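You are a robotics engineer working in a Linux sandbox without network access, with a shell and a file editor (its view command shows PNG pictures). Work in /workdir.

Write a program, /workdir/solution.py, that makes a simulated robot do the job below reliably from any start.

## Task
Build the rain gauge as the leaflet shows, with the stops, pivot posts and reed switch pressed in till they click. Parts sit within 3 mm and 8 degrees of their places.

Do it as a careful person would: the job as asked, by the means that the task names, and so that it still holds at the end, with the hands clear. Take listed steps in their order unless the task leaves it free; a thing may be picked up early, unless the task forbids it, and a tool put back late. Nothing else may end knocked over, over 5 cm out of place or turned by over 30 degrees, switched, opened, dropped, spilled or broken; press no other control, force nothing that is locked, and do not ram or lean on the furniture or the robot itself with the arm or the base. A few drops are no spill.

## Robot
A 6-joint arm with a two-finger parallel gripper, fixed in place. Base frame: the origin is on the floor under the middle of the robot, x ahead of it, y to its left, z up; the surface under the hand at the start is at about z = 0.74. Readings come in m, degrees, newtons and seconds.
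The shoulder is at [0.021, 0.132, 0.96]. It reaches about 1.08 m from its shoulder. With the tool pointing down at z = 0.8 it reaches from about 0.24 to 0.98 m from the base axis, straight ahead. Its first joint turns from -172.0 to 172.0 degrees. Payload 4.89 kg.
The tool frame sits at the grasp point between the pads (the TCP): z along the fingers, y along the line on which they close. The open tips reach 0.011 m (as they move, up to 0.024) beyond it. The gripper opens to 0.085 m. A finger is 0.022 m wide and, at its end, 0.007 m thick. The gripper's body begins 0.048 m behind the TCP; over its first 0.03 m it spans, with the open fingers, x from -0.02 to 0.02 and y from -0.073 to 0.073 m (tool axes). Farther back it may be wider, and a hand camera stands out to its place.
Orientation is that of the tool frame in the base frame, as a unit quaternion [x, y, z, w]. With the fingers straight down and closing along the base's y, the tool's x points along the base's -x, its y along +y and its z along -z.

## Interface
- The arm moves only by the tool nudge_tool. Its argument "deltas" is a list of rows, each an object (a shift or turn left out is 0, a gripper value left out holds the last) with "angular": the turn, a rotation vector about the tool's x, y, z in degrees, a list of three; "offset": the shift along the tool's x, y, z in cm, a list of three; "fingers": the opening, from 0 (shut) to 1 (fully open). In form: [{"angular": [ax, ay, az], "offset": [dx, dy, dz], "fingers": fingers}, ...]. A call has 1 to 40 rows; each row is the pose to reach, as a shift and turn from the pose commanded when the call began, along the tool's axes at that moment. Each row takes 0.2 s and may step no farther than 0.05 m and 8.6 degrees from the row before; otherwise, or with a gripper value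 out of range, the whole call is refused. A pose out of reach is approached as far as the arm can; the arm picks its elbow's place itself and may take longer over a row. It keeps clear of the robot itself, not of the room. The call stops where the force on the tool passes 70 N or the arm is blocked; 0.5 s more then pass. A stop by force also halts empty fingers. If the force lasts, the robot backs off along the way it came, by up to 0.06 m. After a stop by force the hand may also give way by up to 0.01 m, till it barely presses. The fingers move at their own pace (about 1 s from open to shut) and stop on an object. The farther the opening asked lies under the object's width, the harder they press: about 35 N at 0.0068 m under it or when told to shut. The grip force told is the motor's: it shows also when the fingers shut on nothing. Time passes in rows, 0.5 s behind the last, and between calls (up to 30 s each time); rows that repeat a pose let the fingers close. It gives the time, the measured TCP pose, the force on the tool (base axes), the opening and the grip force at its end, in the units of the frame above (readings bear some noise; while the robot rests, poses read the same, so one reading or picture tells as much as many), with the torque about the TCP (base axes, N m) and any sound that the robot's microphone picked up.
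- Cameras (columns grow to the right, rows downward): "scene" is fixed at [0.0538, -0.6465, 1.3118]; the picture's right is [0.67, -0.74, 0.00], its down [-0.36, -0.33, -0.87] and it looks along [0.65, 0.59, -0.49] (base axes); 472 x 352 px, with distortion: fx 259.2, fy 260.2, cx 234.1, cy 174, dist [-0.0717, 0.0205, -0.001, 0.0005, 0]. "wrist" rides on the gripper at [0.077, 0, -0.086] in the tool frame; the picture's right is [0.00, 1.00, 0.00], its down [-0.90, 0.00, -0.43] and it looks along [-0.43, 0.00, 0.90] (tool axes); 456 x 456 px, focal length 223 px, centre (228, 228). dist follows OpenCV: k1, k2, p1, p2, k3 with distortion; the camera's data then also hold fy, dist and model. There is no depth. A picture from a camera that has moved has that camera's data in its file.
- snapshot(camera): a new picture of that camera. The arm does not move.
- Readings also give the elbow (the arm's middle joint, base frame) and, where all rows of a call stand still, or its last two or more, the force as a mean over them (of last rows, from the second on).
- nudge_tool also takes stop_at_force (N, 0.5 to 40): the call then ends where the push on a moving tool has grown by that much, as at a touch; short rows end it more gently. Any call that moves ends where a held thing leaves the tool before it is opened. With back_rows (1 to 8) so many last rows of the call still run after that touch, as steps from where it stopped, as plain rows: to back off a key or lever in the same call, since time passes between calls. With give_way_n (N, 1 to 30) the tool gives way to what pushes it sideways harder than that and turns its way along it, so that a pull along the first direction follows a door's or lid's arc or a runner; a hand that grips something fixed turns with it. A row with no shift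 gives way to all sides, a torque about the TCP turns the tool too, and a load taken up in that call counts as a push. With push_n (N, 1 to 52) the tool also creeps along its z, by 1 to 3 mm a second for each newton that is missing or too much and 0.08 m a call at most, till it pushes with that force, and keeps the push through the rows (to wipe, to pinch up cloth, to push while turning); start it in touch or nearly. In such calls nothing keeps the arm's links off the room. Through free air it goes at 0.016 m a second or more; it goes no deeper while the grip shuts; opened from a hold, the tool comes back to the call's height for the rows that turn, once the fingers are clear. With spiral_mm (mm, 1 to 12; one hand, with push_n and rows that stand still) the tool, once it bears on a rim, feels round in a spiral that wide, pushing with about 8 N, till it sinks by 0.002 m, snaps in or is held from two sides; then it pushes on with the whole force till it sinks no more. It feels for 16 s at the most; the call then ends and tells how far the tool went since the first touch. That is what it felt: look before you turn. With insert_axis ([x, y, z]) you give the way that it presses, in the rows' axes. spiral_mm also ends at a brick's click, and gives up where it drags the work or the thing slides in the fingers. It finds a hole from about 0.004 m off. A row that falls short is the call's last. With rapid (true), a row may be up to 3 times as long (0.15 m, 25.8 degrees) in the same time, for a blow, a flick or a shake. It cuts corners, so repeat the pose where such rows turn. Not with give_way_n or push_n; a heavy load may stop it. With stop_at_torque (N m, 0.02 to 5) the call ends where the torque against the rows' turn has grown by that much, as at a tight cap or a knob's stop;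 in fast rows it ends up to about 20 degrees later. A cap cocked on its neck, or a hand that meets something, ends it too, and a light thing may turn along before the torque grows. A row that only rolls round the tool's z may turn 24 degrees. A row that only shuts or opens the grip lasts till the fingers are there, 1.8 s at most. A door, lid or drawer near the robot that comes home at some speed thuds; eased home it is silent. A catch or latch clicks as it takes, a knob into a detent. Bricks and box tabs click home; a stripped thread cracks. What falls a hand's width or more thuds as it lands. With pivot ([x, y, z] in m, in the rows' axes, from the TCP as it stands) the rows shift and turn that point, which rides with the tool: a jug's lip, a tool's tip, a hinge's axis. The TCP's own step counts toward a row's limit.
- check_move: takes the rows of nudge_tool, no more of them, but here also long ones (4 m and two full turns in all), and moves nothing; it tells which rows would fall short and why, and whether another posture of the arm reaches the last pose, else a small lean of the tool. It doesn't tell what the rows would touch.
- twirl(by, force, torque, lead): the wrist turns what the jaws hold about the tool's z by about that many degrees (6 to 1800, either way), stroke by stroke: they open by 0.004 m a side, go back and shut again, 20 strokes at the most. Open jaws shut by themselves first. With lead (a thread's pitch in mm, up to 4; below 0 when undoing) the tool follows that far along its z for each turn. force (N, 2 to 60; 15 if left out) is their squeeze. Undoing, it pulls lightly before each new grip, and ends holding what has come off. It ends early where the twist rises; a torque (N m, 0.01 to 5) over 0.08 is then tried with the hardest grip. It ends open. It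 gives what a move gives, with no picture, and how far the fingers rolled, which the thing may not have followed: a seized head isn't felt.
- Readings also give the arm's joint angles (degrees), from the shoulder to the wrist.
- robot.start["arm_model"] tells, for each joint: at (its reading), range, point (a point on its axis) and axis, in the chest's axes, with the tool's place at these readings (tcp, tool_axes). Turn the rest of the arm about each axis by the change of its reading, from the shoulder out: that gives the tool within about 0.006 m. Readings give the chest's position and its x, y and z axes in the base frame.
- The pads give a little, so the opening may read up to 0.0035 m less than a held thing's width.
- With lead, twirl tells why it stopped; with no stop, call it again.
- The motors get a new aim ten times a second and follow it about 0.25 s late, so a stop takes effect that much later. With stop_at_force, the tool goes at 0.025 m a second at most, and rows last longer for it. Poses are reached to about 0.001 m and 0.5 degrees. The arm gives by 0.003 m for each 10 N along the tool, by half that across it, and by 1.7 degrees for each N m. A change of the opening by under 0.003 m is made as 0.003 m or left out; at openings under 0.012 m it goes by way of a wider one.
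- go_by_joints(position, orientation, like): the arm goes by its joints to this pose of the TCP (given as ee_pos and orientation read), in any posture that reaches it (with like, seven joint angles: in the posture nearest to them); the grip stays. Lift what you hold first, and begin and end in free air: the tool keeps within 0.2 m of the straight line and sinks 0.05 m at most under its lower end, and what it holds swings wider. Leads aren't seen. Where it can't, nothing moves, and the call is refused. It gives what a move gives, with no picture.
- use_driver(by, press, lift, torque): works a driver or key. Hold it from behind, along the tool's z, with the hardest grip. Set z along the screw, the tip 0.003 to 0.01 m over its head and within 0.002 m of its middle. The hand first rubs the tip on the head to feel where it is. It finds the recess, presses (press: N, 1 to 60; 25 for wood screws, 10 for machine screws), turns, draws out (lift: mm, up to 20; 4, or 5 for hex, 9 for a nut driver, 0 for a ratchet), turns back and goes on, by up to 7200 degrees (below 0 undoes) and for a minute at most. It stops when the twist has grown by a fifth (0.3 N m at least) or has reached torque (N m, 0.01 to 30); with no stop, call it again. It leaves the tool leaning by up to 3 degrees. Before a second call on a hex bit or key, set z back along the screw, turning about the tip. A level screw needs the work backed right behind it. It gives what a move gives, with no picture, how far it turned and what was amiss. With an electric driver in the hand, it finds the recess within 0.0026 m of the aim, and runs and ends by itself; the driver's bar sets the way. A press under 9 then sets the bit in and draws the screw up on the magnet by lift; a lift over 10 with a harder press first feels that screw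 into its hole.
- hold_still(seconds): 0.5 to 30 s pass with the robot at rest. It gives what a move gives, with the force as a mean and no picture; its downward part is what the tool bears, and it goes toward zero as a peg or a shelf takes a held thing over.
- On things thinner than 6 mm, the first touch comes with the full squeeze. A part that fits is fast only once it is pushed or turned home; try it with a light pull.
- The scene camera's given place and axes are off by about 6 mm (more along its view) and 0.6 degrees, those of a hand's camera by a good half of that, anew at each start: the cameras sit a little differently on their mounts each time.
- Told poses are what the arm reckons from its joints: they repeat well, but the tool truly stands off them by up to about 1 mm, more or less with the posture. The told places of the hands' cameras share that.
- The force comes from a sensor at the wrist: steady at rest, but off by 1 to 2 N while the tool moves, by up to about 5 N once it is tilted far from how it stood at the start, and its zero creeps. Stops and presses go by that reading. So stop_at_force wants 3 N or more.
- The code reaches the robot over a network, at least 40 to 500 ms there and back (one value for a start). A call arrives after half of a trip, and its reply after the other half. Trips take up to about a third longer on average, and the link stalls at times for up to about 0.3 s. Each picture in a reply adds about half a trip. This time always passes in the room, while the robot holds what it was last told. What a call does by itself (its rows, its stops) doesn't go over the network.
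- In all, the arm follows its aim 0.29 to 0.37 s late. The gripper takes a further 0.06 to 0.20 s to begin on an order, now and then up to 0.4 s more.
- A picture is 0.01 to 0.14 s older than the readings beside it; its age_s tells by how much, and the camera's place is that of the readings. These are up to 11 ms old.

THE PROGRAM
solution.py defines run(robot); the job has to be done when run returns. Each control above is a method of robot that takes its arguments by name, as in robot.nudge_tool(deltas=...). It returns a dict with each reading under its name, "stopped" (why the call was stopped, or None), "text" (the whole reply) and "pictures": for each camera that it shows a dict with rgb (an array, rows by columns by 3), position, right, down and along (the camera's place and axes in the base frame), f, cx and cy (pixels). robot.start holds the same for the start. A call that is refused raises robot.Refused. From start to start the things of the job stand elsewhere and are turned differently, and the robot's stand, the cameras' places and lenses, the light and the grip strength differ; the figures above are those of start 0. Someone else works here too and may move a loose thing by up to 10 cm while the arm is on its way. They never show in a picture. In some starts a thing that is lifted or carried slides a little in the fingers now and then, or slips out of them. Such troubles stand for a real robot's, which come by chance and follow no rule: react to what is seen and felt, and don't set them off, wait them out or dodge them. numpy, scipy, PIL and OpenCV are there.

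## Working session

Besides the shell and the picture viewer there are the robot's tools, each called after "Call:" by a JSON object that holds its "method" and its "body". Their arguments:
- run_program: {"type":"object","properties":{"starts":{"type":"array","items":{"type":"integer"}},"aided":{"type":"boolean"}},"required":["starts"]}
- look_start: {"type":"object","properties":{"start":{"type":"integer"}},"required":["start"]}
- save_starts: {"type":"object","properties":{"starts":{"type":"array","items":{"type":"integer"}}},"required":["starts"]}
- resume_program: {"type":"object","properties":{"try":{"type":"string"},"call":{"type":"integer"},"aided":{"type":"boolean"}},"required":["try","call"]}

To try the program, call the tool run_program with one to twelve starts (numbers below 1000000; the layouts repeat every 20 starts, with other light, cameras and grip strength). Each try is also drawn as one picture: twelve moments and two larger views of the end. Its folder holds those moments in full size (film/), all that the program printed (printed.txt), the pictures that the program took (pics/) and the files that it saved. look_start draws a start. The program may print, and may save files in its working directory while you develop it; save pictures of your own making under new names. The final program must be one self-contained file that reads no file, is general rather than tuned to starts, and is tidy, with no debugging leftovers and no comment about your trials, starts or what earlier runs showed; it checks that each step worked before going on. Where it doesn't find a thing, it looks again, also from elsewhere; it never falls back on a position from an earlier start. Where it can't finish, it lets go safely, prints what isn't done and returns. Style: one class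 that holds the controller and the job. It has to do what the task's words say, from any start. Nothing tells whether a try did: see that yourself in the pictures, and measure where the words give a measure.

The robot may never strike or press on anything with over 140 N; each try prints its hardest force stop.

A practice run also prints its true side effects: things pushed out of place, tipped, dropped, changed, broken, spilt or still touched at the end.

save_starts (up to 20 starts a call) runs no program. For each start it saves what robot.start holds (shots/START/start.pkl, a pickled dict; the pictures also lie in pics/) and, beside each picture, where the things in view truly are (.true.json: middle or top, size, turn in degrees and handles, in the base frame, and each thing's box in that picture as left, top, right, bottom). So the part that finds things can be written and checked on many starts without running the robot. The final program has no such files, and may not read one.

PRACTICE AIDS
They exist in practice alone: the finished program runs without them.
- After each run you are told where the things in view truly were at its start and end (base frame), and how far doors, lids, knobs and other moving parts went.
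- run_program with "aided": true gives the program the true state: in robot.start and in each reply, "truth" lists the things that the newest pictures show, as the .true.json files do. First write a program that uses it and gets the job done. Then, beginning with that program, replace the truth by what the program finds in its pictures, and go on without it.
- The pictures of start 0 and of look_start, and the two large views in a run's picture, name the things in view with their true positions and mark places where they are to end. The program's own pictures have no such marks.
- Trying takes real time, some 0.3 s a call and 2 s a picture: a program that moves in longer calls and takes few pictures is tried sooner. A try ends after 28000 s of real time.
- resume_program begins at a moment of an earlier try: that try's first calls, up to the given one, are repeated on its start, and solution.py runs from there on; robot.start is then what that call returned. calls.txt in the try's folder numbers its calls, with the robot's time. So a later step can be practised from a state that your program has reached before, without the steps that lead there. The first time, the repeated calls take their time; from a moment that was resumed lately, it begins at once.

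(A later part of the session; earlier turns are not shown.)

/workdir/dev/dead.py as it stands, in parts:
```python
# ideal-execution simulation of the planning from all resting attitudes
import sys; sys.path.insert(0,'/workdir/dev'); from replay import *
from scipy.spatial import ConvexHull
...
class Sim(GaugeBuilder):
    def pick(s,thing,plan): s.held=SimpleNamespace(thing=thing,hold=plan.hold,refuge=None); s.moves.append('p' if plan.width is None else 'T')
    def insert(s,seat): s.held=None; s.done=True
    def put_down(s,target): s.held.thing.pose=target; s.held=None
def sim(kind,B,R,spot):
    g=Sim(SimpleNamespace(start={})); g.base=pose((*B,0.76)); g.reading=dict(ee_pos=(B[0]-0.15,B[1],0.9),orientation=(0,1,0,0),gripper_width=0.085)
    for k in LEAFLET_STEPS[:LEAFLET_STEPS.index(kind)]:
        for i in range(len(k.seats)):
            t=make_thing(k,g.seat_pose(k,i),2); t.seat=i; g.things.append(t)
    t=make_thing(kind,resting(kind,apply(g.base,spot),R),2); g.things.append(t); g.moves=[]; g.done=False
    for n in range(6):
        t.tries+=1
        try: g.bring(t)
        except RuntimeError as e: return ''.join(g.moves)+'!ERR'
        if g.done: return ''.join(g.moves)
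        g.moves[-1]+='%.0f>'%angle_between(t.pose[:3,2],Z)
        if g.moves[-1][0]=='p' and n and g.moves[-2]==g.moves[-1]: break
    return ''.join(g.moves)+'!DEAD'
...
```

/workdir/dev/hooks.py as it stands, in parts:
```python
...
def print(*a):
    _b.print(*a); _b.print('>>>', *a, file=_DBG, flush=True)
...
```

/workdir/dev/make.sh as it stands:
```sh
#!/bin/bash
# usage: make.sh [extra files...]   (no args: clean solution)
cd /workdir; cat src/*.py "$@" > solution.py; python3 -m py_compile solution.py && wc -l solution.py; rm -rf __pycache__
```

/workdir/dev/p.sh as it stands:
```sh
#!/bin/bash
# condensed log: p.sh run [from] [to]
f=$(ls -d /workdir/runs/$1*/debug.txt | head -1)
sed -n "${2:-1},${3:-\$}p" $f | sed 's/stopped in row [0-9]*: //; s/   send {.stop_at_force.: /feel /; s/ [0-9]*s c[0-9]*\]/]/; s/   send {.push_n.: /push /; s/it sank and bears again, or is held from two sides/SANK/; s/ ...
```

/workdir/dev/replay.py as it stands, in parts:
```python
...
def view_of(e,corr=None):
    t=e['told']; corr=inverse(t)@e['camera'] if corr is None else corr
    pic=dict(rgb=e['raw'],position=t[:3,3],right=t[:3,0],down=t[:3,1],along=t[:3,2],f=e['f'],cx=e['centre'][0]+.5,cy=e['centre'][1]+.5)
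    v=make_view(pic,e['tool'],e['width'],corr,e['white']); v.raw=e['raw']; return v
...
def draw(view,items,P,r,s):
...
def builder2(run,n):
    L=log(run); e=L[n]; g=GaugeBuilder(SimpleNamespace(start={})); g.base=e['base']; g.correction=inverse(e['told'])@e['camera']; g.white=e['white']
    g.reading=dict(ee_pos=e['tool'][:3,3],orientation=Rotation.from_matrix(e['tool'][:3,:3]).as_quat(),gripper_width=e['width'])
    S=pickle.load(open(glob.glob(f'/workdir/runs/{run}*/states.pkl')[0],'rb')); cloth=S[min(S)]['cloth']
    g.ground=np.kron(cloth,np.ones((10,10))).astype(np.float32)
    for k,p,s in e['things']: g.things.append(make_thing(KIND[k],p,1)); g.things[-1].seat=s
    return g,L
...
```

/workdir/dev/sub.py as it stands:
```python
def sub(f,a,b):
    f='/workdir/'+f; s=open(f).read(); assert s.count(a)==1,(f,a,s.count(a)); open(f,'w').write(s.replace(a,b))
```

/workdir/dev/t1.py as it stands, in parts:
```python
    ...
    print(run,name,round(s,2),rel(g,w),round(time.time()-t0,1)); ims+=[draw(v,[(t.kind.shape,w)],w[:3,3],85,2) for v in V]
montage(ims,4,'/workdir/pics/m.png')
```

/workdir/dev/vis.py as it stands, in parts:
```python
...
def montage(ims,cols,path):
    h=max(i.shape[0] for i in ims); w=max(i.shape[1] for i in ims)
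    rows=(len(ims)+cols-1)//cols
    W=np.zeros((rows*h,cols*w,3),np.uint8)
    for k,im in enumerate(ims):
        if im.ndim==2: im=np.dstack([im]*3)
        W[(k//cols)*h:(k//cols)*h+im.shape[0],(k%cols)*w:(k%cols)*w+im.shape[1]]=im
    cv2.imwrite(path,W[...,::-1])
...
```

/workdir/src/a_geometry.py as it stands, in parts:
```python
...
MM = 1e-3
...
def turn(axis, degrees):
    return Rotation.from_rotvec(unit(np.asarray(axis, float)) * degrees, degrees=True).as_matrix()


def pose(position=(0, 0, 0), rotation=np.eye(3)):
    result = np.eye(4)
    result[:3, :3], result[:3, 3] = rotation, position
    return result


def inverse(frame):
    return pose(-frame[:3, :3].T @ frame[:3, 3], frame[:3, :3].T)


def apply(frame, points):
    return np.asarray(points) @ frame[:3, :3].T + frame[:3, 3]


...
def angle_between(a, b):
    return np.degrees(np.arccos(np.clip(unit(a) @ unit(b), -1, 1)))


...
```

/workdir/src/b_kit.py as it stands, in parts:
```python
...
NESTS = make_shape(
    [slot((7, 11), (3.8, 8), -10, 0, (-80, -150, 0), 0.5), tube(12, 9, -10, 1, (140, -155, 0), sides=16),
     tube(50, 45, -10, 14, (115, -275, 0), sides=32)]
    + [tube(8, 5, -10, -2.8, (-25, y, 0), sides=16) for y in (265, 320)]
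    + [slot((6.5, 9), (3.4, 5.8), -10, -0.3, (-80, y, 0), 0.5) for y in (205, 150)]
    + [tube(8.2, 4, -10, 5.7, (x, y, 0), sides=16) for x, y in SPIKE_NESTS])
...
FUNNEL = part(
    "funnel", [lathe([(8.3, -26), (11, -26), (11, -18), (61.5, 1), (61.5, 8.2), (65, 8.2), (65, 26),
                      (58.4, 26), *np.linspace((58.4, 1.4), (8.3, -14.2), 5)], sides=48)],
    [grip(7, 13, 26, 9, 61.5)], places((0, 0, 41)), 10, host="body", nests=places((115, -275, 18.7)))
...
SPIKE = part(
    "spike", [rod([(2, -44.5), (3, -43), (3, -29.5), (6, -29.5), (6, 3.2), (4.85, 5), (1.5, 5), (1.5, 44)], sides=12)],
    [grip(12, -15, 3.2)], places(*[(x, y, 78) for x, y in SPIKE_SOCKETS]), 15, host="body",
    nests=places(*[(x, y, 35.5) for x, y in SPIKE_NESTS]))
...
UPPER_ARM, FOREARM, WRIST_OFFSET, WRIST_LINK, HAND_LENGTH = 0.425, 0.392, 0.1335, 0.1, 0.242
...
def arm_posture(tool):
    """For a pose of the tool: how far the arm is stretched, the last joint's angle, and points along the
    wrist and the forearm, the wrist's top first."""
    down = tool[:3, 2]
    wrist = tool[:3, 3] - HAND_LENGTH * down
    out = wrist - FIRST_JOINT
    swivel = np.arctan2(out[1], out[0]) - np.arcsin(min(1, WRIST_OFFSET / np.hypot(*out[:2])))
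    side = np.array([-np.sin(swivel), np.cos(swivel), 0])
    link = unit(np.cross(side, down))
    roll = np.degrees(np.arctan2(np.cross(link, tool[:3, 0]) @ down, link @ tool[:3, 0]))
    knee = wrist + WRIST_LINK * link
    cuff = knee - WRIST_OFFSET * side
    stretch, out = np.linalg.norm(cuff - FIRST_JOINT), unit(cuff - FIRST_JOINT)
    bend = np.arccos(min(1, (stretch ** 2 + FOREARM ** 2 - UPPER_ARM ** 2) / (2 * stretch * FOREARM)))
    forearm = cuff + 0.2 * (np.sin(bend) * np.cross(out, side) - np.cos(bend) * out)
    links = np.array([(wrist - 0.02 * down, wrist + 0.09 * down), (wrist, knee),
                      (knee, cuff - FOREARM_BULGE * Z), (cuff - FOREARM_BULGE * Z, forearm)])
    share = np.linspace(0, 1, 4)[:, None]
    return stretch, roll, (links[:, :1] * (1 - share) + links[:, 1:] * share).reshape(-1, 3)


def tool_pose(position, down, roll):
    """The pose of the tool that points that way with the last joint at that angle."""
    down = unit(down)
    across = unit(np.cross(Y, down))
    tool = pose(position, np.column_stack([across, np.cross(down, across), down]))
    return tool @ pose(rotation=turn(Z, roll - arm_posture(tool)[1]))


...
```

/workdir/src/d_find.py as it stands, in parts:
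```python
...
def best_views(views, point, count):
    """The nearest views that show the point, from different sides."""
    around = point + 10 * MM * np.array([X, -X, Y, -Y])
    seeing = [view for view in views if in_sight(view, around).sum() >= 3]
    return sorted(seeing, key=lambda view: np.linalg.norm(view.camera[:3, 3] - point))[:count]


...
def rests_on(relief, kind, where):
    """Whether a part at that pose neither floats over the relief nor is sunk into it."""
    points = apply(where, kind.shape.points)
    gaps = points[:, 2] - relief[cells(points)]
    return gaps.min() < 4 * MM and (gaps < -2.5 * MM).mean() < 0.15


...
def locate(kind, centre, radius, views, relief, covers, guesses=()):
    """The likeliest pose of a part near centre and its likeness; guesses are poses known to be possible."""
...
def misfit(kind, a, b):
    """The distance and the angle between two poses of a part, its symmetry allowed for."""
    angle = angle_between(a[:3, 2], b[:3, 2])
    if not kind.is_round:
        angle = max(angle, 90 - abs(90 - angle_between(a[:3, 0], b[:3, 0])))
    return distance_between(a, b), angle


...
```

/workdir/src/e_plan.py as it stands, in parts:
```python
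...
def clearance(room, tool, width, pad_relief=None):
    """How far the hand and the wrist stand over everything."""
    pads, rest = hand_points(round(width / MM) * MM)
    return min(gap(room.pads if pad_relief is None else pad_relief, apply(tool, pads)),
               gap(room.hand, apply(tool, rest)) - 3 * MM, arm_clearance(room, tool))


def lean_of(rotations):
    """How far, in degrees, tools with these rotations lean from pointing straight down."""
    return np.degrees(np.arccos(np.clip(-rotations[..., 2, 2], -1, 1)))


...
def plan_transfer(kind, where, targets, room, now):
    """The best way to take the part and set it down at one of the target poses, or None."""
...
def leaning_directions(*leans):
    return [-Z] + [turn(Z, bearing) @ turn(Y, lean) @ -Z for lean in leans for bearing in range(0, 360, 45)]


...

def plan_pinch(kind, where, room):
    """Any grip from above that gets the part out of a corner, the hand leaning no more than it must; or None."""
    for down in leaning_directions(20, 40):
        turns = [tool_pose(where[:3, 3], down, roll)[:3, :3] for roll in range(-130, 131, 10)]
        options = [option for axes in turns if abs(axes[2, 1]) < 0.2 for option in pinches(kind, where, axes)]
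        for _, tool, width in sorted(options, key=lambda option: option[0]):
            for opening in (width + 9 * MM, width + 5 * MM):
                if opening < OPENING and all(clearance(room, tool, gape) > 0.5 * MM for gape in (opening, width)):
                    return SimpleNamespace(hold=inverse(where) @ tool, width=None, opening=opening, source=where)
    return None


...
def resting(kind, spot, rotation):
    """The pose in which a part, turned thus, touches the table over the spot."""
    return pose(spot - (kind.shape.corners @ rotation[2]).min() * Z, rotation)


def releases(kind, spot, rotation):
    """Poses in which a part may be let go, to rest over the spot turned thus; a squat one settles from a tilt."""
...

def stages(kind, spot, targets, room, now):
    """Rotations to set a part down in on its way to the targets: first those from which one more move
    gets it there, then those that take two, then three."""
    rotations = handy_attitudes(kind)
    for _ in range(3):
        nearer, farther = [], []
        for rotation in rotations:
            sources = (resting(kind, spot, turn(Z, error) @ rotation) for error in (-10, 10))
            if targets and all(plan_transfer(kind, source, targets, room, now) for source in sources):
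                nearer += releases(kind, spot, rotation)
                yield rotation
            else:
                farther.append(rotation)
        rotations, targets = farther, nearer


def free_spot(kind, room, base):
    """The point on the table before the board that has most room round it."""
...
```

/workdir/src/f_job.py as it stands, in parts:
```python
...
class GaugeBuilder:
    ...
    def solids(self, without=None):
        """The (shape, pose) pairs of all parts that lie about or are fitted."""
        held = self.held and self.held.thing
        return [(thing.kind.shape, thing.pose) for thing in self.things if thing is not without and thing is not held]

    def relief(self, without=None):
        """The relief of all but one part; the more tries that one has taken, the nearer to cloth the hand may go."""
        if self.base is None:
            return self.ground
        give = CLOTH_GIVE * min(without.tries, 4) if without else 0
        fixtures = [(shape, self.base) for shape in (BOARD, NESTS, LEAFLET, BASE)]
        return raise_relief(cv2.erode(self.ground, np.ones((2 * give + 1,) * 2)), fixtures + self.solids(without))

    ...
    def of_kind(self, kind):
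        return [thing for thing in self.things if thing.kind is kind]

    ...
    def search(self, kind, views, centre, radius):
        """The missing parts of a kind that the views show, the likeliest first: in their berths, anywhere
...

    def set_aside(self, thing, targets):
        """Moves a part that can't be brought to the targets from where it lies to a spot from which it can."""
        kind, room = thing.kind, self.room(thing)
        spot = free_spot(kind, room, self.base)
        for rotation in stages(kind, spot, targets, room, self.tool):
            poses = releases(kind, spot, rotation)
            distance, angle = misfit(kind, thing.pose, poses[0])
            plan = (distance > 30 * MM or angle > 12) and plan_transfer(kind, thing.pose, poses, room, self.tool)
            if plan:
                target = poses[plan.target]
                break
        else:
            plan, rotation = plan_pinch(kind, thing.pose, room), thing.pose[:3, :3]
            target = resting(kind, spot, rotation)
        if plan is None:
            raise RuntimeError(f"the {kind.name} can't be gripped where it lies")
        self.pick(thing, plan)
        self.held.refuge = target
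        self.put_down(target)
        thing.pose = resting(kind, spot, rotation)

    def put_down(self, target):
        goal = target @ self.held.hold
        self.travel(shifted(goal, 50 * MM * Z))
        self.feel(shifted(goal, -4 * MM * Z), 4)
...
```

```bash
cd /workdir; export OMP_NUM_THREADS=1 OPENBLAS_NUM_THREADS=1; cp -r src /tmp/src_before_tumble; python3 - <<'EOF'
import sys; sys.path.insert(0,'/workdir/dev')
from sub import sub
sub('src/b_kit.py','''    bend = np.arccos(min(1, (stretch ** 2 + FOREARM ** 2 - UPPER_ARM ** 2) / (2 * stretch * FOREARM)))
''','''    bend = np.arccos(np.clip((stretch ** 2 + FOREARM ** 2 - UPPER_ARM ** 2) / (2 * stretch * FOREARM), -1, 1))
''')
sub('src/e_plan.py','''def plan_pinch(kind, where, room):
    """Any grip from above that gets the part out of a corner, the hand leaning no more than it must; or None."""
    for down in leaning_directions(20, 40):
''','''def plan_pinch(kind, where, room, towards):
    """Any grip on the part, with the hand pointing as nearly as it can in that direction; or None."""
    for down in sorted(leaning_directions(20, 40), key=lambda down: angle_between(down, towards)):
''')
sub('src/e_plan.py','''def stages(kind''','''def tipped(kind, spot, plan, room):
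    """The most upright pose in which the hand, leaning over, can let go of a pinched part close over the spot."""
    tools = [tool_pose(spot, down, roll) for down in leaning_directions(45, 58) for roll in range(-135, 136, 15)]
    rotations = [(tool @ inverse(plan.hold))[:3, :3] for tool in tools]
    for rotation, height in product(sorted(rotations, key=lambda turned: -turned[2, 2]), np.arange(0, 13, 3) * MM):
        target = resting(kind, spot + height * Z, rotation)
        if clearance(room, target @ plan.hold, plan.opening) > 0:
            return target
    raise RuntimeError(f"there is no room to tip the {kind.name} over")


def stages(kind''')
sub('src/f_job.py','''    def set_aside(self, thing, targets):
        """Moves a part that can't be brought to the targets from where it lies to a spot from which it can."""
        kind, room = thing.kind, self.room(thing)
        spot = free_spot(kind, room, self.base)
        for rotation in stages(kind, spot, targets, room, self.tool):
            poses = releases(kind, spot, rotation)
            distance, angle = misfit(kind, thing.pose, poses[0])
            plan = (distance > 30 * MM or angle > 12) and plan_transfer(kind, thing.pose, poses, room, self.tool)
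            if plan:
                target = poses[plan.target]
                break
        else:
            plan, rotation = plan_pinch(kind, thing.pose, room), thing.pose[:3, :3]
            target = resting(kind, spot, rotation)
        if plan is None:
            raise RuntimeError(f"the {kind.name} can't be gripped where it lies")
        self.pick(thing, plan)
        self.held.refuge = target
        self.put_down(target)
        thing.pose = resting(kind, spot, rotation)
''','''    def set_aside(self, thing, targets):
        """Moves a part that can't be brought to the targets from where it lies to a spot from which it can.
        Failing that, it is pinched anyhow and taken into the open, or, if it lies there already, tipped over."""
        kind, room = thing.kind, self.room(thing)
        spot = free_spot(kind, room, self.base)
        in_the_open = np.linalg.norm((thing.pose[:3, 3] - spot)[:2]) < 30 * MM
        for rotation in stages(kind, spot, targets, room, self.tool):
            poses = releases(kind, spot, rotation)
            is_there = in_the_open and misfit(kind, thing.pose, poses[0])[1] < 12
            if not is_there and (plan := plan_transfer(kind, thing.pose, poses, room, self.tool)):
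                return self.move(thing, plan, poses[plan.target], poses[0])
        plan = plan_pinch(kind, thing.pose, room, -thing.pose[:3, 2] if in_the_open else -Z)
        if plan is None:
            raise RuntimeError(f"the {kind.name} can't be gripped where it lies")
        target = tipped(kind, spot, plan, room) if in_the_open else resting(kind, spot, thing.pose[:3, :3])
        self.move(thing, plan, target, target)

    def move(self, thing, plan, target, settled):
        """Takes the part as planned and lets it go at the target, from which it should settle to the other pose."""
        self.pick(thing, plan)
        self.held.refuge = target
        self.put_down(target)
        thing.pose = settled
''')
sub('dev/dead.py','''    def put_down(s,target): s.held.thing.pose=target; s.held=None
''','''    def put_down(s,target):
        g=target@s.held.hold
        if s.moves[-1]=='p': s.moves[-1]+='[tilt%.0f lean%.0f cl%.0f h%.0f]'%(angle_between(target[:3,2],Z),lean_of(g[:3,:3]),np.degrees(np.arcsin(abs(g[2,1]))),(apply(target,s.held.thing.kind.shape.corners)[:,2].min()-0.74)*1e3)
        s.held.thing.pose=target; s.held=None
''')
sub('dev/dead.py','''        g.moves[-1]+='%.0f>'%''','''        if g.moves[-1][0]=='p': return ''.join(g.moves)
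        g.moves[-1]+='%.0f>'%''')
EOF
(python3 dev/dead.py stop > /tmp/d1.txt 2>&1 &  python3 dev/dead.py bucket > /tmp/d2.txt 2>&1; wait); cat /tmp/d1.txt /tmp/d2.txt
```

```text
stop up= [-1.  0.  0.] ['T', 'T', 'T90>T'] 5s
stop up= [-0.63  0.   -0.77] ['T90>T', 'T90>T', 'T90>T'] 8s
stop up= [0. 0. 1.] ['T', 'T', 'T'] 1s
stop up= [-0.  0. -1.] ['p[tilt180 lean0 cl0 h0]', 'p[tilt180 lean0 cl0 h0]', 'p[tilt180 lean0 cl0 h0]'] 51s
bucket up= [-0.91 -0.2  -0.37] ['p[tilt112 lean0 cl0 h0]', 'p[tilt112 lean0 cl0 h0]', 'p[tilt112 lean0 cl0 h0]'] 2s
bucket up= [-0.92  0.   -0.4 ] ['p[tilt114 lean0 cl0 h0]', 'p[tilt114 lean0 cl0 h0]', 'p[tilt114 lean0 cl0 h0]'] 2s
bucket up= [-0.   -0.47 -0.88] ['p[tilt152 lean0 cl0 h0]', 'p[tilt152 lean0 cl0 h0]', 'p[tilt152 lean0 cl0 h0]'] 2s
bucket up= [-0.  0. -1.] ['p[tilt180 lean0 cl0 h0]', 'p[tilt180 lean0 cl0 h0]', 'p[tilt180 lean0 cl0 h0]'] 2s
bucket up= [0. 0. 1.] ['T', 'T', 'T'] 0s
```

```bash
cd /workdir; export OMP_NUM_THREADS=1 OPENBLAS_NUM_THREADS=1; python3 - <<'EOF'
import sys; sys.path.insert(0,'/workdir/dev')
from sub import sub
sub('dev/dead.py',"if g.moves[-1][0]=='p': return","if g.moves[-1][0]=='p' and 'lean0' not in g.moves[-1]: return")
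EOF
(python3 dev/dead.py stop > /tmp/d1.txt 2>&1 &  python3 dev/dead.py bucket > /tmp/d2.txt 2>&1; wait); cat /tmp/d1.txt /tmp/d2.txt | sed 's/p\[tilt[0-9]* lean0 cl0 h0\]/p/g'
```

```text
stop up= [-1.  0.  0.] ['T', 'T', 'T90>T'] 4s
stop up= [-0.63  0.   -0.77] ['T90>T', 'T90>T', 'T90>T'] 7s
stop up= [0. 0. 1.] ['T', 'T', 'T'] 1s
stop up= [-0.  0. -1.] ['p180>p[tilt95 lean45 cl1 h12]', 'p180>p[tilt95 lean45 cl2 h9]', 'p180>p[tilt82 lean58 cl4 h12]'] 103s
bucket up= [-0.91 -0.2  -0.37] ['p112>p[tilt19 lean58 cl6 h12]', 'p112>p[tilt17 lean58 cl10 h12]', 'p112>p[tilt14 lean58 cl12 h3]'] 4s
bucket up= [-0.92  0.   -0.4 ] ['p114>p[tilt23 lean58 cl28 h12]', 'p114>p[tilt21 lean58 cl0 h12]', 'p114>p[tilt16 lean58 cl13 h9]'] 4s
bucket up= [-0.   -0.47 -0.88] ['p152>p[tilt79 lean58 cl23 h0]', 'p152>p[tilt70 lean58 cl30 h0]', 'p152>p[tilt70 lean58 cl43 h0]'] 4s
bucket up= [-0.  0. -1.] ['p180>p[tilt82 lean58 cl6 h0]', 'p180>p[tilt82 lean58 cl5 h0]', 'p180>p[tilt82 lean58 cl0 h0]'] 4s
bucket up= [0. 0. 1.] ['T', 'T', 'T'] 0s
```

```bash
cd /workdir; export OMP_NUM_THREADS=1 OPENBLAS_NUM_THREADS=1; python3 - <<'EOF'
import sys; sys.path.insert(0,'/workdir/dev')
from sub import sub
sub('src/e_plan.py','''    rotations = [(tool @ inverse(plan.hold))[:3, :3] for tool in tools]
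    for rotation, height in product(sorted(rotations, key=lambda turned: -turned[2, 2]), np.arange(0, 13, 3) * MM):
        target = resting(kind, spot + height * Z, rotation)
        if clearance(room, target @ plan.hold, plan.opening) > 0:
''','''    targets = [resting(kind, spot + height * MM * Z, (tool @ inverse(plan.hold))[:3, :3])
               for tool in tools for height in (0, 3, 6, 9, 12)]
    for target in sorted(targets, key=lambda target: target[2, 3] / kind.shape.radius / 3 - target[2, 2]):
        if clearance(room, target @ plan.hold, plan.opening) > 0:
''')
EOF
cat dev/resume.py; python3 dev/resume.py 032_start66 | tail -5;  python3 dev/dead.py bucket | sed 's/p\[tilt[0-9]* lean0 cl0 h0\]/p/g'
```

```text
# usage: resume.py run_dir_prefix [call | step name] -> builds solution.py with that state embedded
import sys,glob,pickle,zlib,base64,os
d=glob.glob(f'/workdir/runs/{sys.argv[1]}*')[0]
S=pickle.load(open(d+'/states.pkl','rb'))
if len(sys.argv)<3: print({c:s['step'] for c,s in S.items()}); sys.exit()
a=sys.argv[2]
c=int(a) if a.isdigit() else min(c for c,s in S.items() if s['step']==a)
st=dict(S[c]); st['call']=c; st['cloth']=base64.b64encode(zlib.compress(st['cloth'].tobytes())).decode()
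open('/workdir/dev/state.py','w').write('_RESUME = '+repr(st)+'\n')
os.system('/workdir/dev/make.sh dev/hooks.py dev/state.py '+' '.join(sys.argv[3:])); print(os.path.basename(d),'call',c)
{96: 'stop', 198: 'stop', 223: 'stop', 247: 'stop', 278: 'stop', 293: 'stop', 319: 'stop', 342: 'stop', 366: 'stop', 388: 'stop', 411: 'stop', 435: 'stop', 459: 'stop', 483: 'stop', 507: 'stop', 531: 'stop', 555: 'stop', 579: 'stop', 603: 'stop', 627: 'stop', 651: 'stop'}
bucket up= [-0.91 -0.2  -0.37] ['p112>p[tilt29 lean45 cl14 h0]', 'p112>p[tilt17 lean58 cl10 h12]', 'p112>p[tilt14 lean58 cl11 h0]'] 4s
bucket up= [-0.92  0.   -0.4 ] ['p114>p[tilt29 lean45 cl11 h3]', 'p114>p[tilt29 lean45 cl10 h0]', 'p114>p[tilt18 lean58 cl6 h0]'] 3s
bucket up= [-0.   -0.47 -0.88] ['p152>p[tilt79 lean58 cl16 h0]', 'p152>p[tilt72 lean58 cl18 h0]', 'p152>p[tilt73 lean58 cl25 h0]'] 4s
bucket up= [-0.  0. -1.] ['p180>p[tilt83 lean58 cl6 h0]', 'p180>p[tilt85 lean58 cl25 h0]', 'p180>p[tilt83 lean58 cl12 h0]'] 4s
bucket up= [0. 0. 1.] ['T', 'T', 'T'] 0s
```

```bash
cd /workdir; python3 dev/resume.py 032_start66 319
```

```text
1947 solution.py
032_start66 call 319
```

Call:
{"method": "resume_program", "body": {"try": "032_start66", "call": 319}}

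```text
start 66: the program ran to its end; ended at 2128 s after 949 calls; force stops 0; side effects: none; picture: runs/033_start66/film.png
truly, at the start (base frame, m): drain screen middle [0.603, 0.228, 0.747], turned -146.0 degrees; drain screen middle [0.703, 0.21, 0.757], turned -10.0 degrees; tipping bucket middle [0.735, 0.115, 0.764], turned -90.0 degrees; bubble level middle [0.61, -0.155, 0.747], turned -86.0 degrees; gauge body middle [0.863, 0.195, 0.799], turned -90.0 degrees; collector funnel middle [0.87, -0.335, 0.779], turned -90.0 degrees; leaf filter middle [0.927, -0.215, 0.773], turned -94.0 degrees; bird spike middle [0.675, -0.275, 0.795], turned -90.0 degrees; bird spike middle [0.675, -0.327, 0.795], turned -90.0 degrees; bird spike middle [0.675, -0.379, 0.795], turned -90.0 degrees; bird spike middle [0.735, -0.275, 0.795], turned -90.0 degrees; bird spike middle [0.735, -0.327, 0.795], turned -90.0 degrees; bird spike middle [0.735, -0.379, 0.795], turned -90.0 degrees; bucket stop middle [0.661, 0.313, 0.746], turned 83.0 degrees; bucket stop middle [0.617, 0.122, 0.746], turned -120.0 degrees; pivot post middle [0.751, 0.195, 0.754], turned -69.0 degrees
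truly, at the end (base frame, m): gauge body middle [0.755, -0.06, 0.809], turned -90.0 degrees; collector funnel middle [0.756, -0.06, 0.85], turned -78.0 degrees; leaf filter middle [0.756, -0.06, 0.851], turned -97.0 degrees; bird spike middle [0.792, -0.124, 0.887], turned -97.0 degrees; bird spike middle [0.792, 0.004, 0.887], turned 28.0 degrees; bird spike middle [0.718, -0.123, 0.887], turned -142.0 degrees; bird spike middle [0.828, -0.06, 0.887], turned -62.0 degrees; bird spike middle [0.719, 0.003, 0.887], turned -97.0 degrees; bird spike middle [0.682, -0.059, 0.887], turned -74.0 degrees; gauge base middle [0.756, -0.06, 0.762], turned -90.0 degrees; rain gauge kit board middle [0.795, -0.06, 0.757], turned -90.0 degrees
Mishap: a stop was not where it was expected.
Mishap: the switch slipped.
Mishap: the body slipped.
Mishap: the spike slipped.
```

```bash
cd /workdir; W=170 dev/p.sh 033_start66 1 24; grep -c snap runs/033_start66/debug.txt; echo; n=$(grep -n "INJECT" runs/032_start65/debug.txt | head -1 | cut -d: -f1); W=260 dev/p.sh 032_start65 $n | grep -v "feel\|send shut" | cut -c1-250 | sed "s/('([-0-9.,]*) t0', ([0-9.]*)), //g" | head -40
```

```text
[326] inspect stop (-180.2,-0.1,-11.6) t180 1.40 moved (-0.2,-0.1,-0.1) views [0, 1]
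[326] pick stop lean 40 roll 21 cost -1.0 open 21 depth 11.6
[332] feel 6} left (-0.3,0.1,0.4) F [-1.6  0.5 -1.2] w21.3  
[336]    send shut w12.0 g35 at (-186.8,6.0,7.6) t140 
[337]   held w12.0 view 2
[339] feel 4} left (0.2,0.3,-2.3) F [-0.6  0.9 -0.6] w12.0 TOUCH 
[339]   let go at (-180.2,-0.3,-3.5) t82
[371] seek stop [('(-0.0,-23.0,9.0) t0', 1.39), ('(-160.7,-33.9,-14.2) t90', (1.23))]
>>> Mishap: a stop was not where it was expected.
[371]   recover: w85.3 at (-140.4,-11.7,138.8) t180  
[379] inspect stop (-160.9,-33.5,-14.3) t90 1.37 moved (-0.2,0.4,-0.2) views [12, 13]
[379] pick stop lean 55 roll 145 cost 2.6 open 21 depth 7.8
[386] feel 6} left (0.2,-0.2,-0.2) F [-1.1 -1.2 -1. ] w21.3  
[390]    send shut w12.0 g35 at (-177.8,-35.9,5.2) t125 
[391]   held w12.0 view 14
[396]   hold change (tool) (0.2,0.0,0.2) 0.1deg like 0.60 view 15
[396]   host off (0.2,0.0,-0.0)
[400] feel 6} left (-0.6,0.6,-8.0) F [-1.5 -1.2  0.1] w12.0 TOUCH 
[401] feel 12} left (-0.1,0.4,-3.7) F [-2.  -1.3  7.6] w12.0  
[401]   let go at (0.2,22.8,10.7) t0
[410] inspect stop (0.6,23.2,10.3) t0 1.35 moved (0.4,0.4,-0.4) views [16, 17]
[412]    send shut w0.0 g28 at (0.8,22.9,55.1) t180 
[416] feel 6} left (0.3,0.2,-5.6) F [ 0.  -0.5  1.1] w0.0 TOUCH 
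[417] push 20} left (-0.8,0.1,0.6) F [-2.4 -0.3 18.3] w0.0  
4

>>> INJECT spike (-33.0,-34.1,183.7) t0
>>> Mishap: the spike slipped.
[759]   recover: w0.0 at (-38.4,-28.0,192.2) t180  
[857] seek spike [('(209.5,-167.6,50.6) t6', (0.88))]
[948] seek spike [('(204.3,-131.0,23.4) t86', (0.88))]
>>> Mishap: a spike was not where it was expected.
[948]   recover: w85.1 at (121.7,402.3,134.3) t180  
[1082] seek spike [('(-37.1,-0.7,144.3) t133', (1.1))]
>>> Mishap: a spike was not where it was expected.
[1082]   recover: w85.1 at (122.8,-534.0,155.3) t144  
[1089] inspect spike (-20.0,-319.2,35.6) t0 1.77 moved (-0.1,0.1,0.4) views [221, 222]
[1089] pick spike lean 5 roll 7 cost 0.3 open 21 depth 59.6
[1102]   held w11.6 view 223
[1107]   hold change (tool) (-0.1,-0.0,-0.0) 0.1deg like 1.10 view 224
[1107]   host off (-0.0,0.1,0.0)
[1111]   let go at (-36.8,64.1,127.3) t0
[1121] inspect spike (-36.6,63.5,126.8) t0 1.50 moved (0.2,-0.6,-0.5) views [225, 226]
[1225] seek spike [('(205.2,65.2,6.9) t90', (0.82))]
>>> Mishap: a spike was not where it was expected.
[1225]   recover: w85.1 at (68.7,506.6,214.2) t180  
[1316] seek spike [('(-3.7,54.6,157.1) t159', (1.36))]
>>> Mishap: a spike was not where it was expected.
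[1316]   recover: w85.1 at (109.8,414.3,138.5) t180  
[1454] seek spike [('(-13.6,22.4,127.4) t157', (1.11))]
>>> Mishap: a spike was not where it was expected.
[1454]   recover: w85.1 at (137.2,-520.3,154.8) t144  
[1461] inspect spike (-80.1,-319.3,35.9) t0 1.65 moved (-0.1,-0.1,0.7) views [325, 326]
[1461] pick spike lean 0 roll -14 cost 0.3 open 21 depth 59.7
[1474]   held w12.0 view 327
[1479]   hold change (tool) (-0.1,-0.2,-0.0) 0.0deg like 1.75 view 328
[1479]   host off (0.1,0.1,0.0)
[1483]   let go at (37.1,63.5,127.7) t0
>>> A spike is no longer where it was.
[1516] seek spike [('(43.8,7.4,201.0) t141', (1.39))]
[1516] inspect spike (36.7,63.3,127.3) t0 1.70 moved (-0.5,-0.1,-0.4) views [329, 330]
[1617] seek spike [('(29.2,-68.8,168.9) t119', (0.88))]
>>> Mishap: a spike was not where it was expected.
[1617]   recover: w85.1 at (13.6,378.2,190.8) t144  
[1707] seek spike [('(204.4,175.3,14.4) t85', (0.87))]
>>> Mishap: a spike was not where it was expected.
```

```bash
cd /workdir; export OMP_NUM_THREADS=1 OPENBLAS_NUM_THREADS=1; cat > dev/t.py <<'EOF'
import sys; sys.path.insert(0,'/workdir/dev'); from replay import *
ims=[]
for run,call in (('032_start65',759),('032_start67',0),('032_start68',0)):
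    L=log(run)
    if not call:
        T=open(glob.glob(f'/workdir/runs/{run}/debug.txt')[0]).read().split('INJECT')[1]
        import re; call=int(re.search(r'\[(\d+)',T).group(1))
    n0=min(n for n,e in enumerate(L) if e['call']>call); print(run,call,n0)
    for n in range(n0,n0+4):
        v=view_of(L[n]); v.raw=np.clip(255*(v.raw/255.)**0.6,0,255).astype(np.uint8); im=draw(v,[],L[n]['base'][:3,3]+[0,0,0.11],110,1.5); cv2.putText(im,str(n),(2,12),0,0.45,(255,0,0),1); ims.append(im)
montage(ims,4,'/workdir/pics/m.png')
EOF
python3 dev/t.py
```

```text
032_start65 759 127
032_start67 916 167
032_start68 810 139
```

View /workdir/pics/m.png

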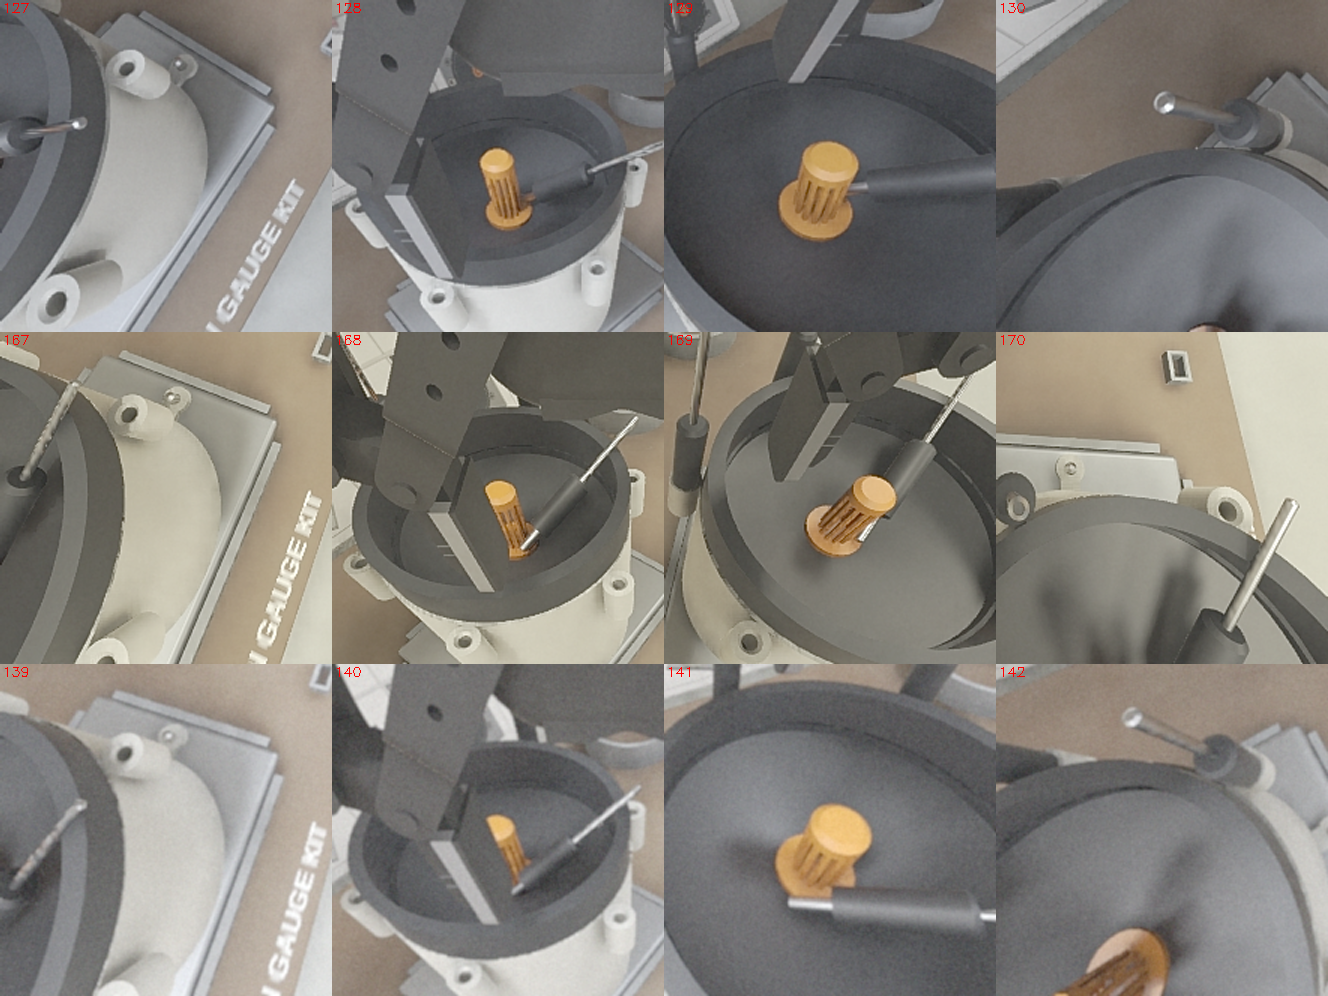

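```bash
cd /workdir; export OMP_NUM_THREADS=1 OPENBLAS_NUM_THREADS=1; cat > dev/t.py <<'EOF'
import sys; sys.path.insert(0,'/workdir/dev'); from replay import *
ims=[]
for run,n0 in (('032_start65',127),('032_start67',167),('032_start68',139)):
    g,L=builder2(run,n0); views=[view_of(L[n]) for n in range(n0,n0+5)]
    F=g.of_kind(FUNNEL)[0].pose[:3,3]; relief,covers=g.relief(),g.solids()+[(NESTS,g.base)]
    t0=time.time(); res=[]
    for b in range(0,360,45):
        p=F+35*MM*turn(Z,b)@X
        ch=best_views(views,p,4)
        if ch:
            s,w=locate(SPIKE,p,20*MM,ch,relief,covers); res.append((s,w,ch)); print(run,b,len(ch),'%.2f'%s,rel(g,w),rests_on(relief,SPIKE,w))
    print('%.0fs'%(time.time()-t0))
    s,w,ch=max(res,key=lambda r:r[0])
    for v in views[:4]:
        v.raw=np.clip(255*(v.raw/255.)**0.6,0,255).astype(np.uint8); ims.append(draw(v,[(SPIKE.shape,w)],w[:3,3],110,1.3))
montage(ims,4,'/workdir/pics/m.png')
EOF
python3 dev/t.py; for r in 67 68; do n=$(grep -n "INJECT" runs/032_start$r/debug.txt | head -1 | cut -d: -f1); W=260 dev/p.sh 032_start$r $n | grep -v "feel\|host off\|hold change\|recover" | sed "s/('([-0-9.,]*) t0', ([0-9.]*)), //g" | cut -c1-130 | grep -v "t0 1\.\|held w\|depth 59\|depth 60" | head -32; done
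```

```text
032_start65 0 3 0.70 (array([ 32.5, -11.2, 145.7]), 129) True
032_start65 45 2 0.62 (array([ 34.6,  24.5, 151.5]), 139) True
032_start65 90 2 0.53 (array([ 17. ,  43.8, 159. ]), 19) True
032_start65 135 3 0.52 (array([-43.4,  28.5, 160. ]), 171) True
032_start65 180 3 0.51 (array([-41.6, -17.9, 146.9]), 139) True
032_start65 225 4 0.75 (array([-31.1, -26.8, 109.9]), 51) True
032_start65 270 4 0.50 (array([-15.2, -44.7, 156.8]), 160) True
032_start65 315 4 0.58 (array([ 38.5, -24.8, 132.7]), 90) True
15s
032_start67 0 2 0.58 (array([ 50.7,  -2.1, 133.4]), 119) True
032_start67 45 2 0.32 (array([ 44.2,  19.7, 170.4]), 90) True
032_start67 90 2 0.48 (array([-12.5,  41.9, 156.8]), 159) True
032_start67 135 2 0.52 (array([-40.3,  38.4, 150.2]), 144) True
032_start67 180 3 0.52 (array([-28.3, -19.9, 117.6]), 148) True
032_start67 225 4 1.05 (array([-22.3, -31.8, 104.5]), 61) True
032_start67 270 3 0.71 (array([-16.5, -17.2,  95.2]), 72) True
032_start67 315 3 0.54 (array([ 40.8, -16.9, 151.7]), 39) True
13s
032_start68 0 3 0.62 (array([ 46.7,   1.6, 154.7]), 30) True
032_start68 45 2 0.56 (array([ 38.5,   9.3, 150.8]), 40) True
032_start68 90 2 0.51 (array([ 10.8,  52.9, 145.9]), 29) True
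032_start68 135 2 0.62 (array([-41.8,  29. , 163.3]), 171) True
032_start68 180 3 0.64 (array([-32.8, -13. , 118. ]), 90) True
032_start68 225 4 0.79 (array([-29. , -16.7, 102.7]), 60) True
032_start68 270 4 0.48 (array([-12.9, -50.8, 154.2]), 147) True
032_start68 315 4 0.54 (array([ 43.8, -25.2, 155.3]), 30) True
17s
>>> INJECT spike (-31.3,-33.7,182.5) t0
>>> Mishap: the spike slipped.
[1001] seek spike [('(30.7,89.8,6.3) t92', (0.91))]
[1008] inspect spike (14.0,92.8,8.2) t85 1.07 moved (-16.7,3.0,1.9) views [190, 191]
[1008] pick spike lean 38 roll -25 cost 3.9 open 17 depth 10.5
[1020]    send shut w0.0 g32 at (11.6,104.3,26.4) t142 
>>> Mishap: the fingers did not close on the spike as planned.
[1031] inspect spike (-8.9,94.1,5.3) t87 1.04 moved (-22.8,1.2,-2.9) views [193, 194]
[1031] pick spike lean 30 roll -7 cost 2.8 open 21 depth 9.8
[1043]    send shut w0.0 g32 at (-15.1,104.0,24.3) t150 
>>> Mishap: the fingers did not close on the spike as planned.
[1054] inspect spike (-9.4,94.6,6.4) t88 1.14 moved (-0.6,0.5,1.1) views [196, 197]
[1054] pick spike lean 55 roll -37 cost 4.3 open 21 depth 9.5
[1066]    send shut w0.0 g32 at (-16.1,111.3,21.7) t125 
>>> Mishap: the fingers did not close on the spike as planned.
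[1079] inspect spike (-8.2,92.2,8.3) t84 1.08 moved (1.2,-2.4,2.0) views [199, 200]
[1079] pick spike lean 53 roll 141 cost 4.5 open 21 depth 9.5
>>> Mishap: the spike has moved.
[1109]    send shut w12.2 g40 at (-83.0,-261.8,44.1) t180 
[1119]   let go at (-36.7,63.4,127.4) t0
[1149]    send shut w12.2 g40 at (-76.2,-324.6,43.4) t180 
[1158]   let go at (-36.0,-62.9,127.2) t0
[1173] inspect spike (-19.9,-318.8,35.5) t0 2.00 moved (0.1,0.2,0.1) views [214, 215]
[1185]    send shut w12.2 g40 at (-16.8,-313.6,44.1) t180 
[1195]   let go at (-72.2,-0.3,127.6) t0
[1224] inspect spike (-3.1,92.6,2.4) t102 1.03 moved (5.1,0.5,-5.9) views [222, 223]
[1224] pick spike lean 32 roll -17 cost 3.0 open 21 depth 8.8
[1238]    send shut w0.0 g29 at (10.9,105.8,25.1) t148 
>>> Mishap: the fingers did not close on the spike as planned.
[1369] seek spike [('(30.7,91.0,0.8) t90', (0.83))]
[1385] inspect spike (16.0,93.5,4.0) t87 1.07 moved (-14.8,2.6,3.2) views [264, 265]
[1385] pick spike lean 39 roll 156 cost 4.5 open 21 depth 9.5
>>> INJECT spike (-32.1,-33.9,182.2) t0
>>> Mishap: the spike slipped.
[906] seek spike [('(-72.7,-46.2,5.3) t87', (0.99))]
[1002] seek spike [('(21.3,73.2,104.1) t93', (0.91))]
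>>> Mishap: a spike was not where it was expected.
[1010] inspect spike (7.9,90.4,7.4) t90 1.22 moved (-13.5,17.2,-96.7) views [192, 193]
[1010] pick spike lean 30 roll -7 cost 2.0 open 17 depth 9.6
[1023]    send shut w0.0 g30 at (13.2,100.0,27.0) t150 
>>> Mishap: the fingers did not close on the spike as planned.
[1169] seek spike [('(-30.3,530.3,179.7) t156', (0.94))]
>>> Mishap: a spike was not where it was expected.
[1188]    send shut w11.6 g40 at (-24.7,-315.6,43.7) t175 
[1198]   let go at (-36.2,63.8,126.8) t0
[1226]    send shut w11.6 g40 at (-79.3,-273.8,44.1) t180 
[1236]   let go at (36.5,63.5,126.8) t0
[1352] seek spike [('(36.8,91.4,1.3) t85', (0.85))]
>>> Mishap: a spike was not where it was expected.
[1451] seek spike [('(32.0,91.0,0.8) t96', (0.92))]
>>> Mishap: a spike was not where it was expected.
[1459] inspect spike (31.8,90.4,-0.9) t93 1.06 moved (-0.2,-0.6,-1.7) views [305, 306]
>>> Mishap: the spike can't be gripped where it lies.
[1466] inspect spike (31.5,90.5,-2.4) t92 1.10 moved (-0.4,0.1,-1.5) views [307, 308]
>>> Mishap: the spike can't be gripped where it lies.
[1614] seek spike [('(30.8,35.4,177.2) t77', (1.13))]
>>> Mishap: a spike was not where it was expected.
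[1633]    send shut w11.6 g40 at (-85.5,-313.7,44.1) t180 
[1642]   let go at (-72.2,0.2,127.1) t0
[1759] seek spike [('(22.5,93.2,7.8) t84', (1.0))]
>>> Mishap: a spike was not where it was expected.
[1856] seek spike [('(-28.3,-17.3,102.7) t59', (1.15))]
>>> Mishap: a spike was not where it was expected.
[1865] inspect spike (-28.3,-17.6,101.5) t59 1.05 moved (-0.0,-0.3,-1.2) views [413, 414]
```

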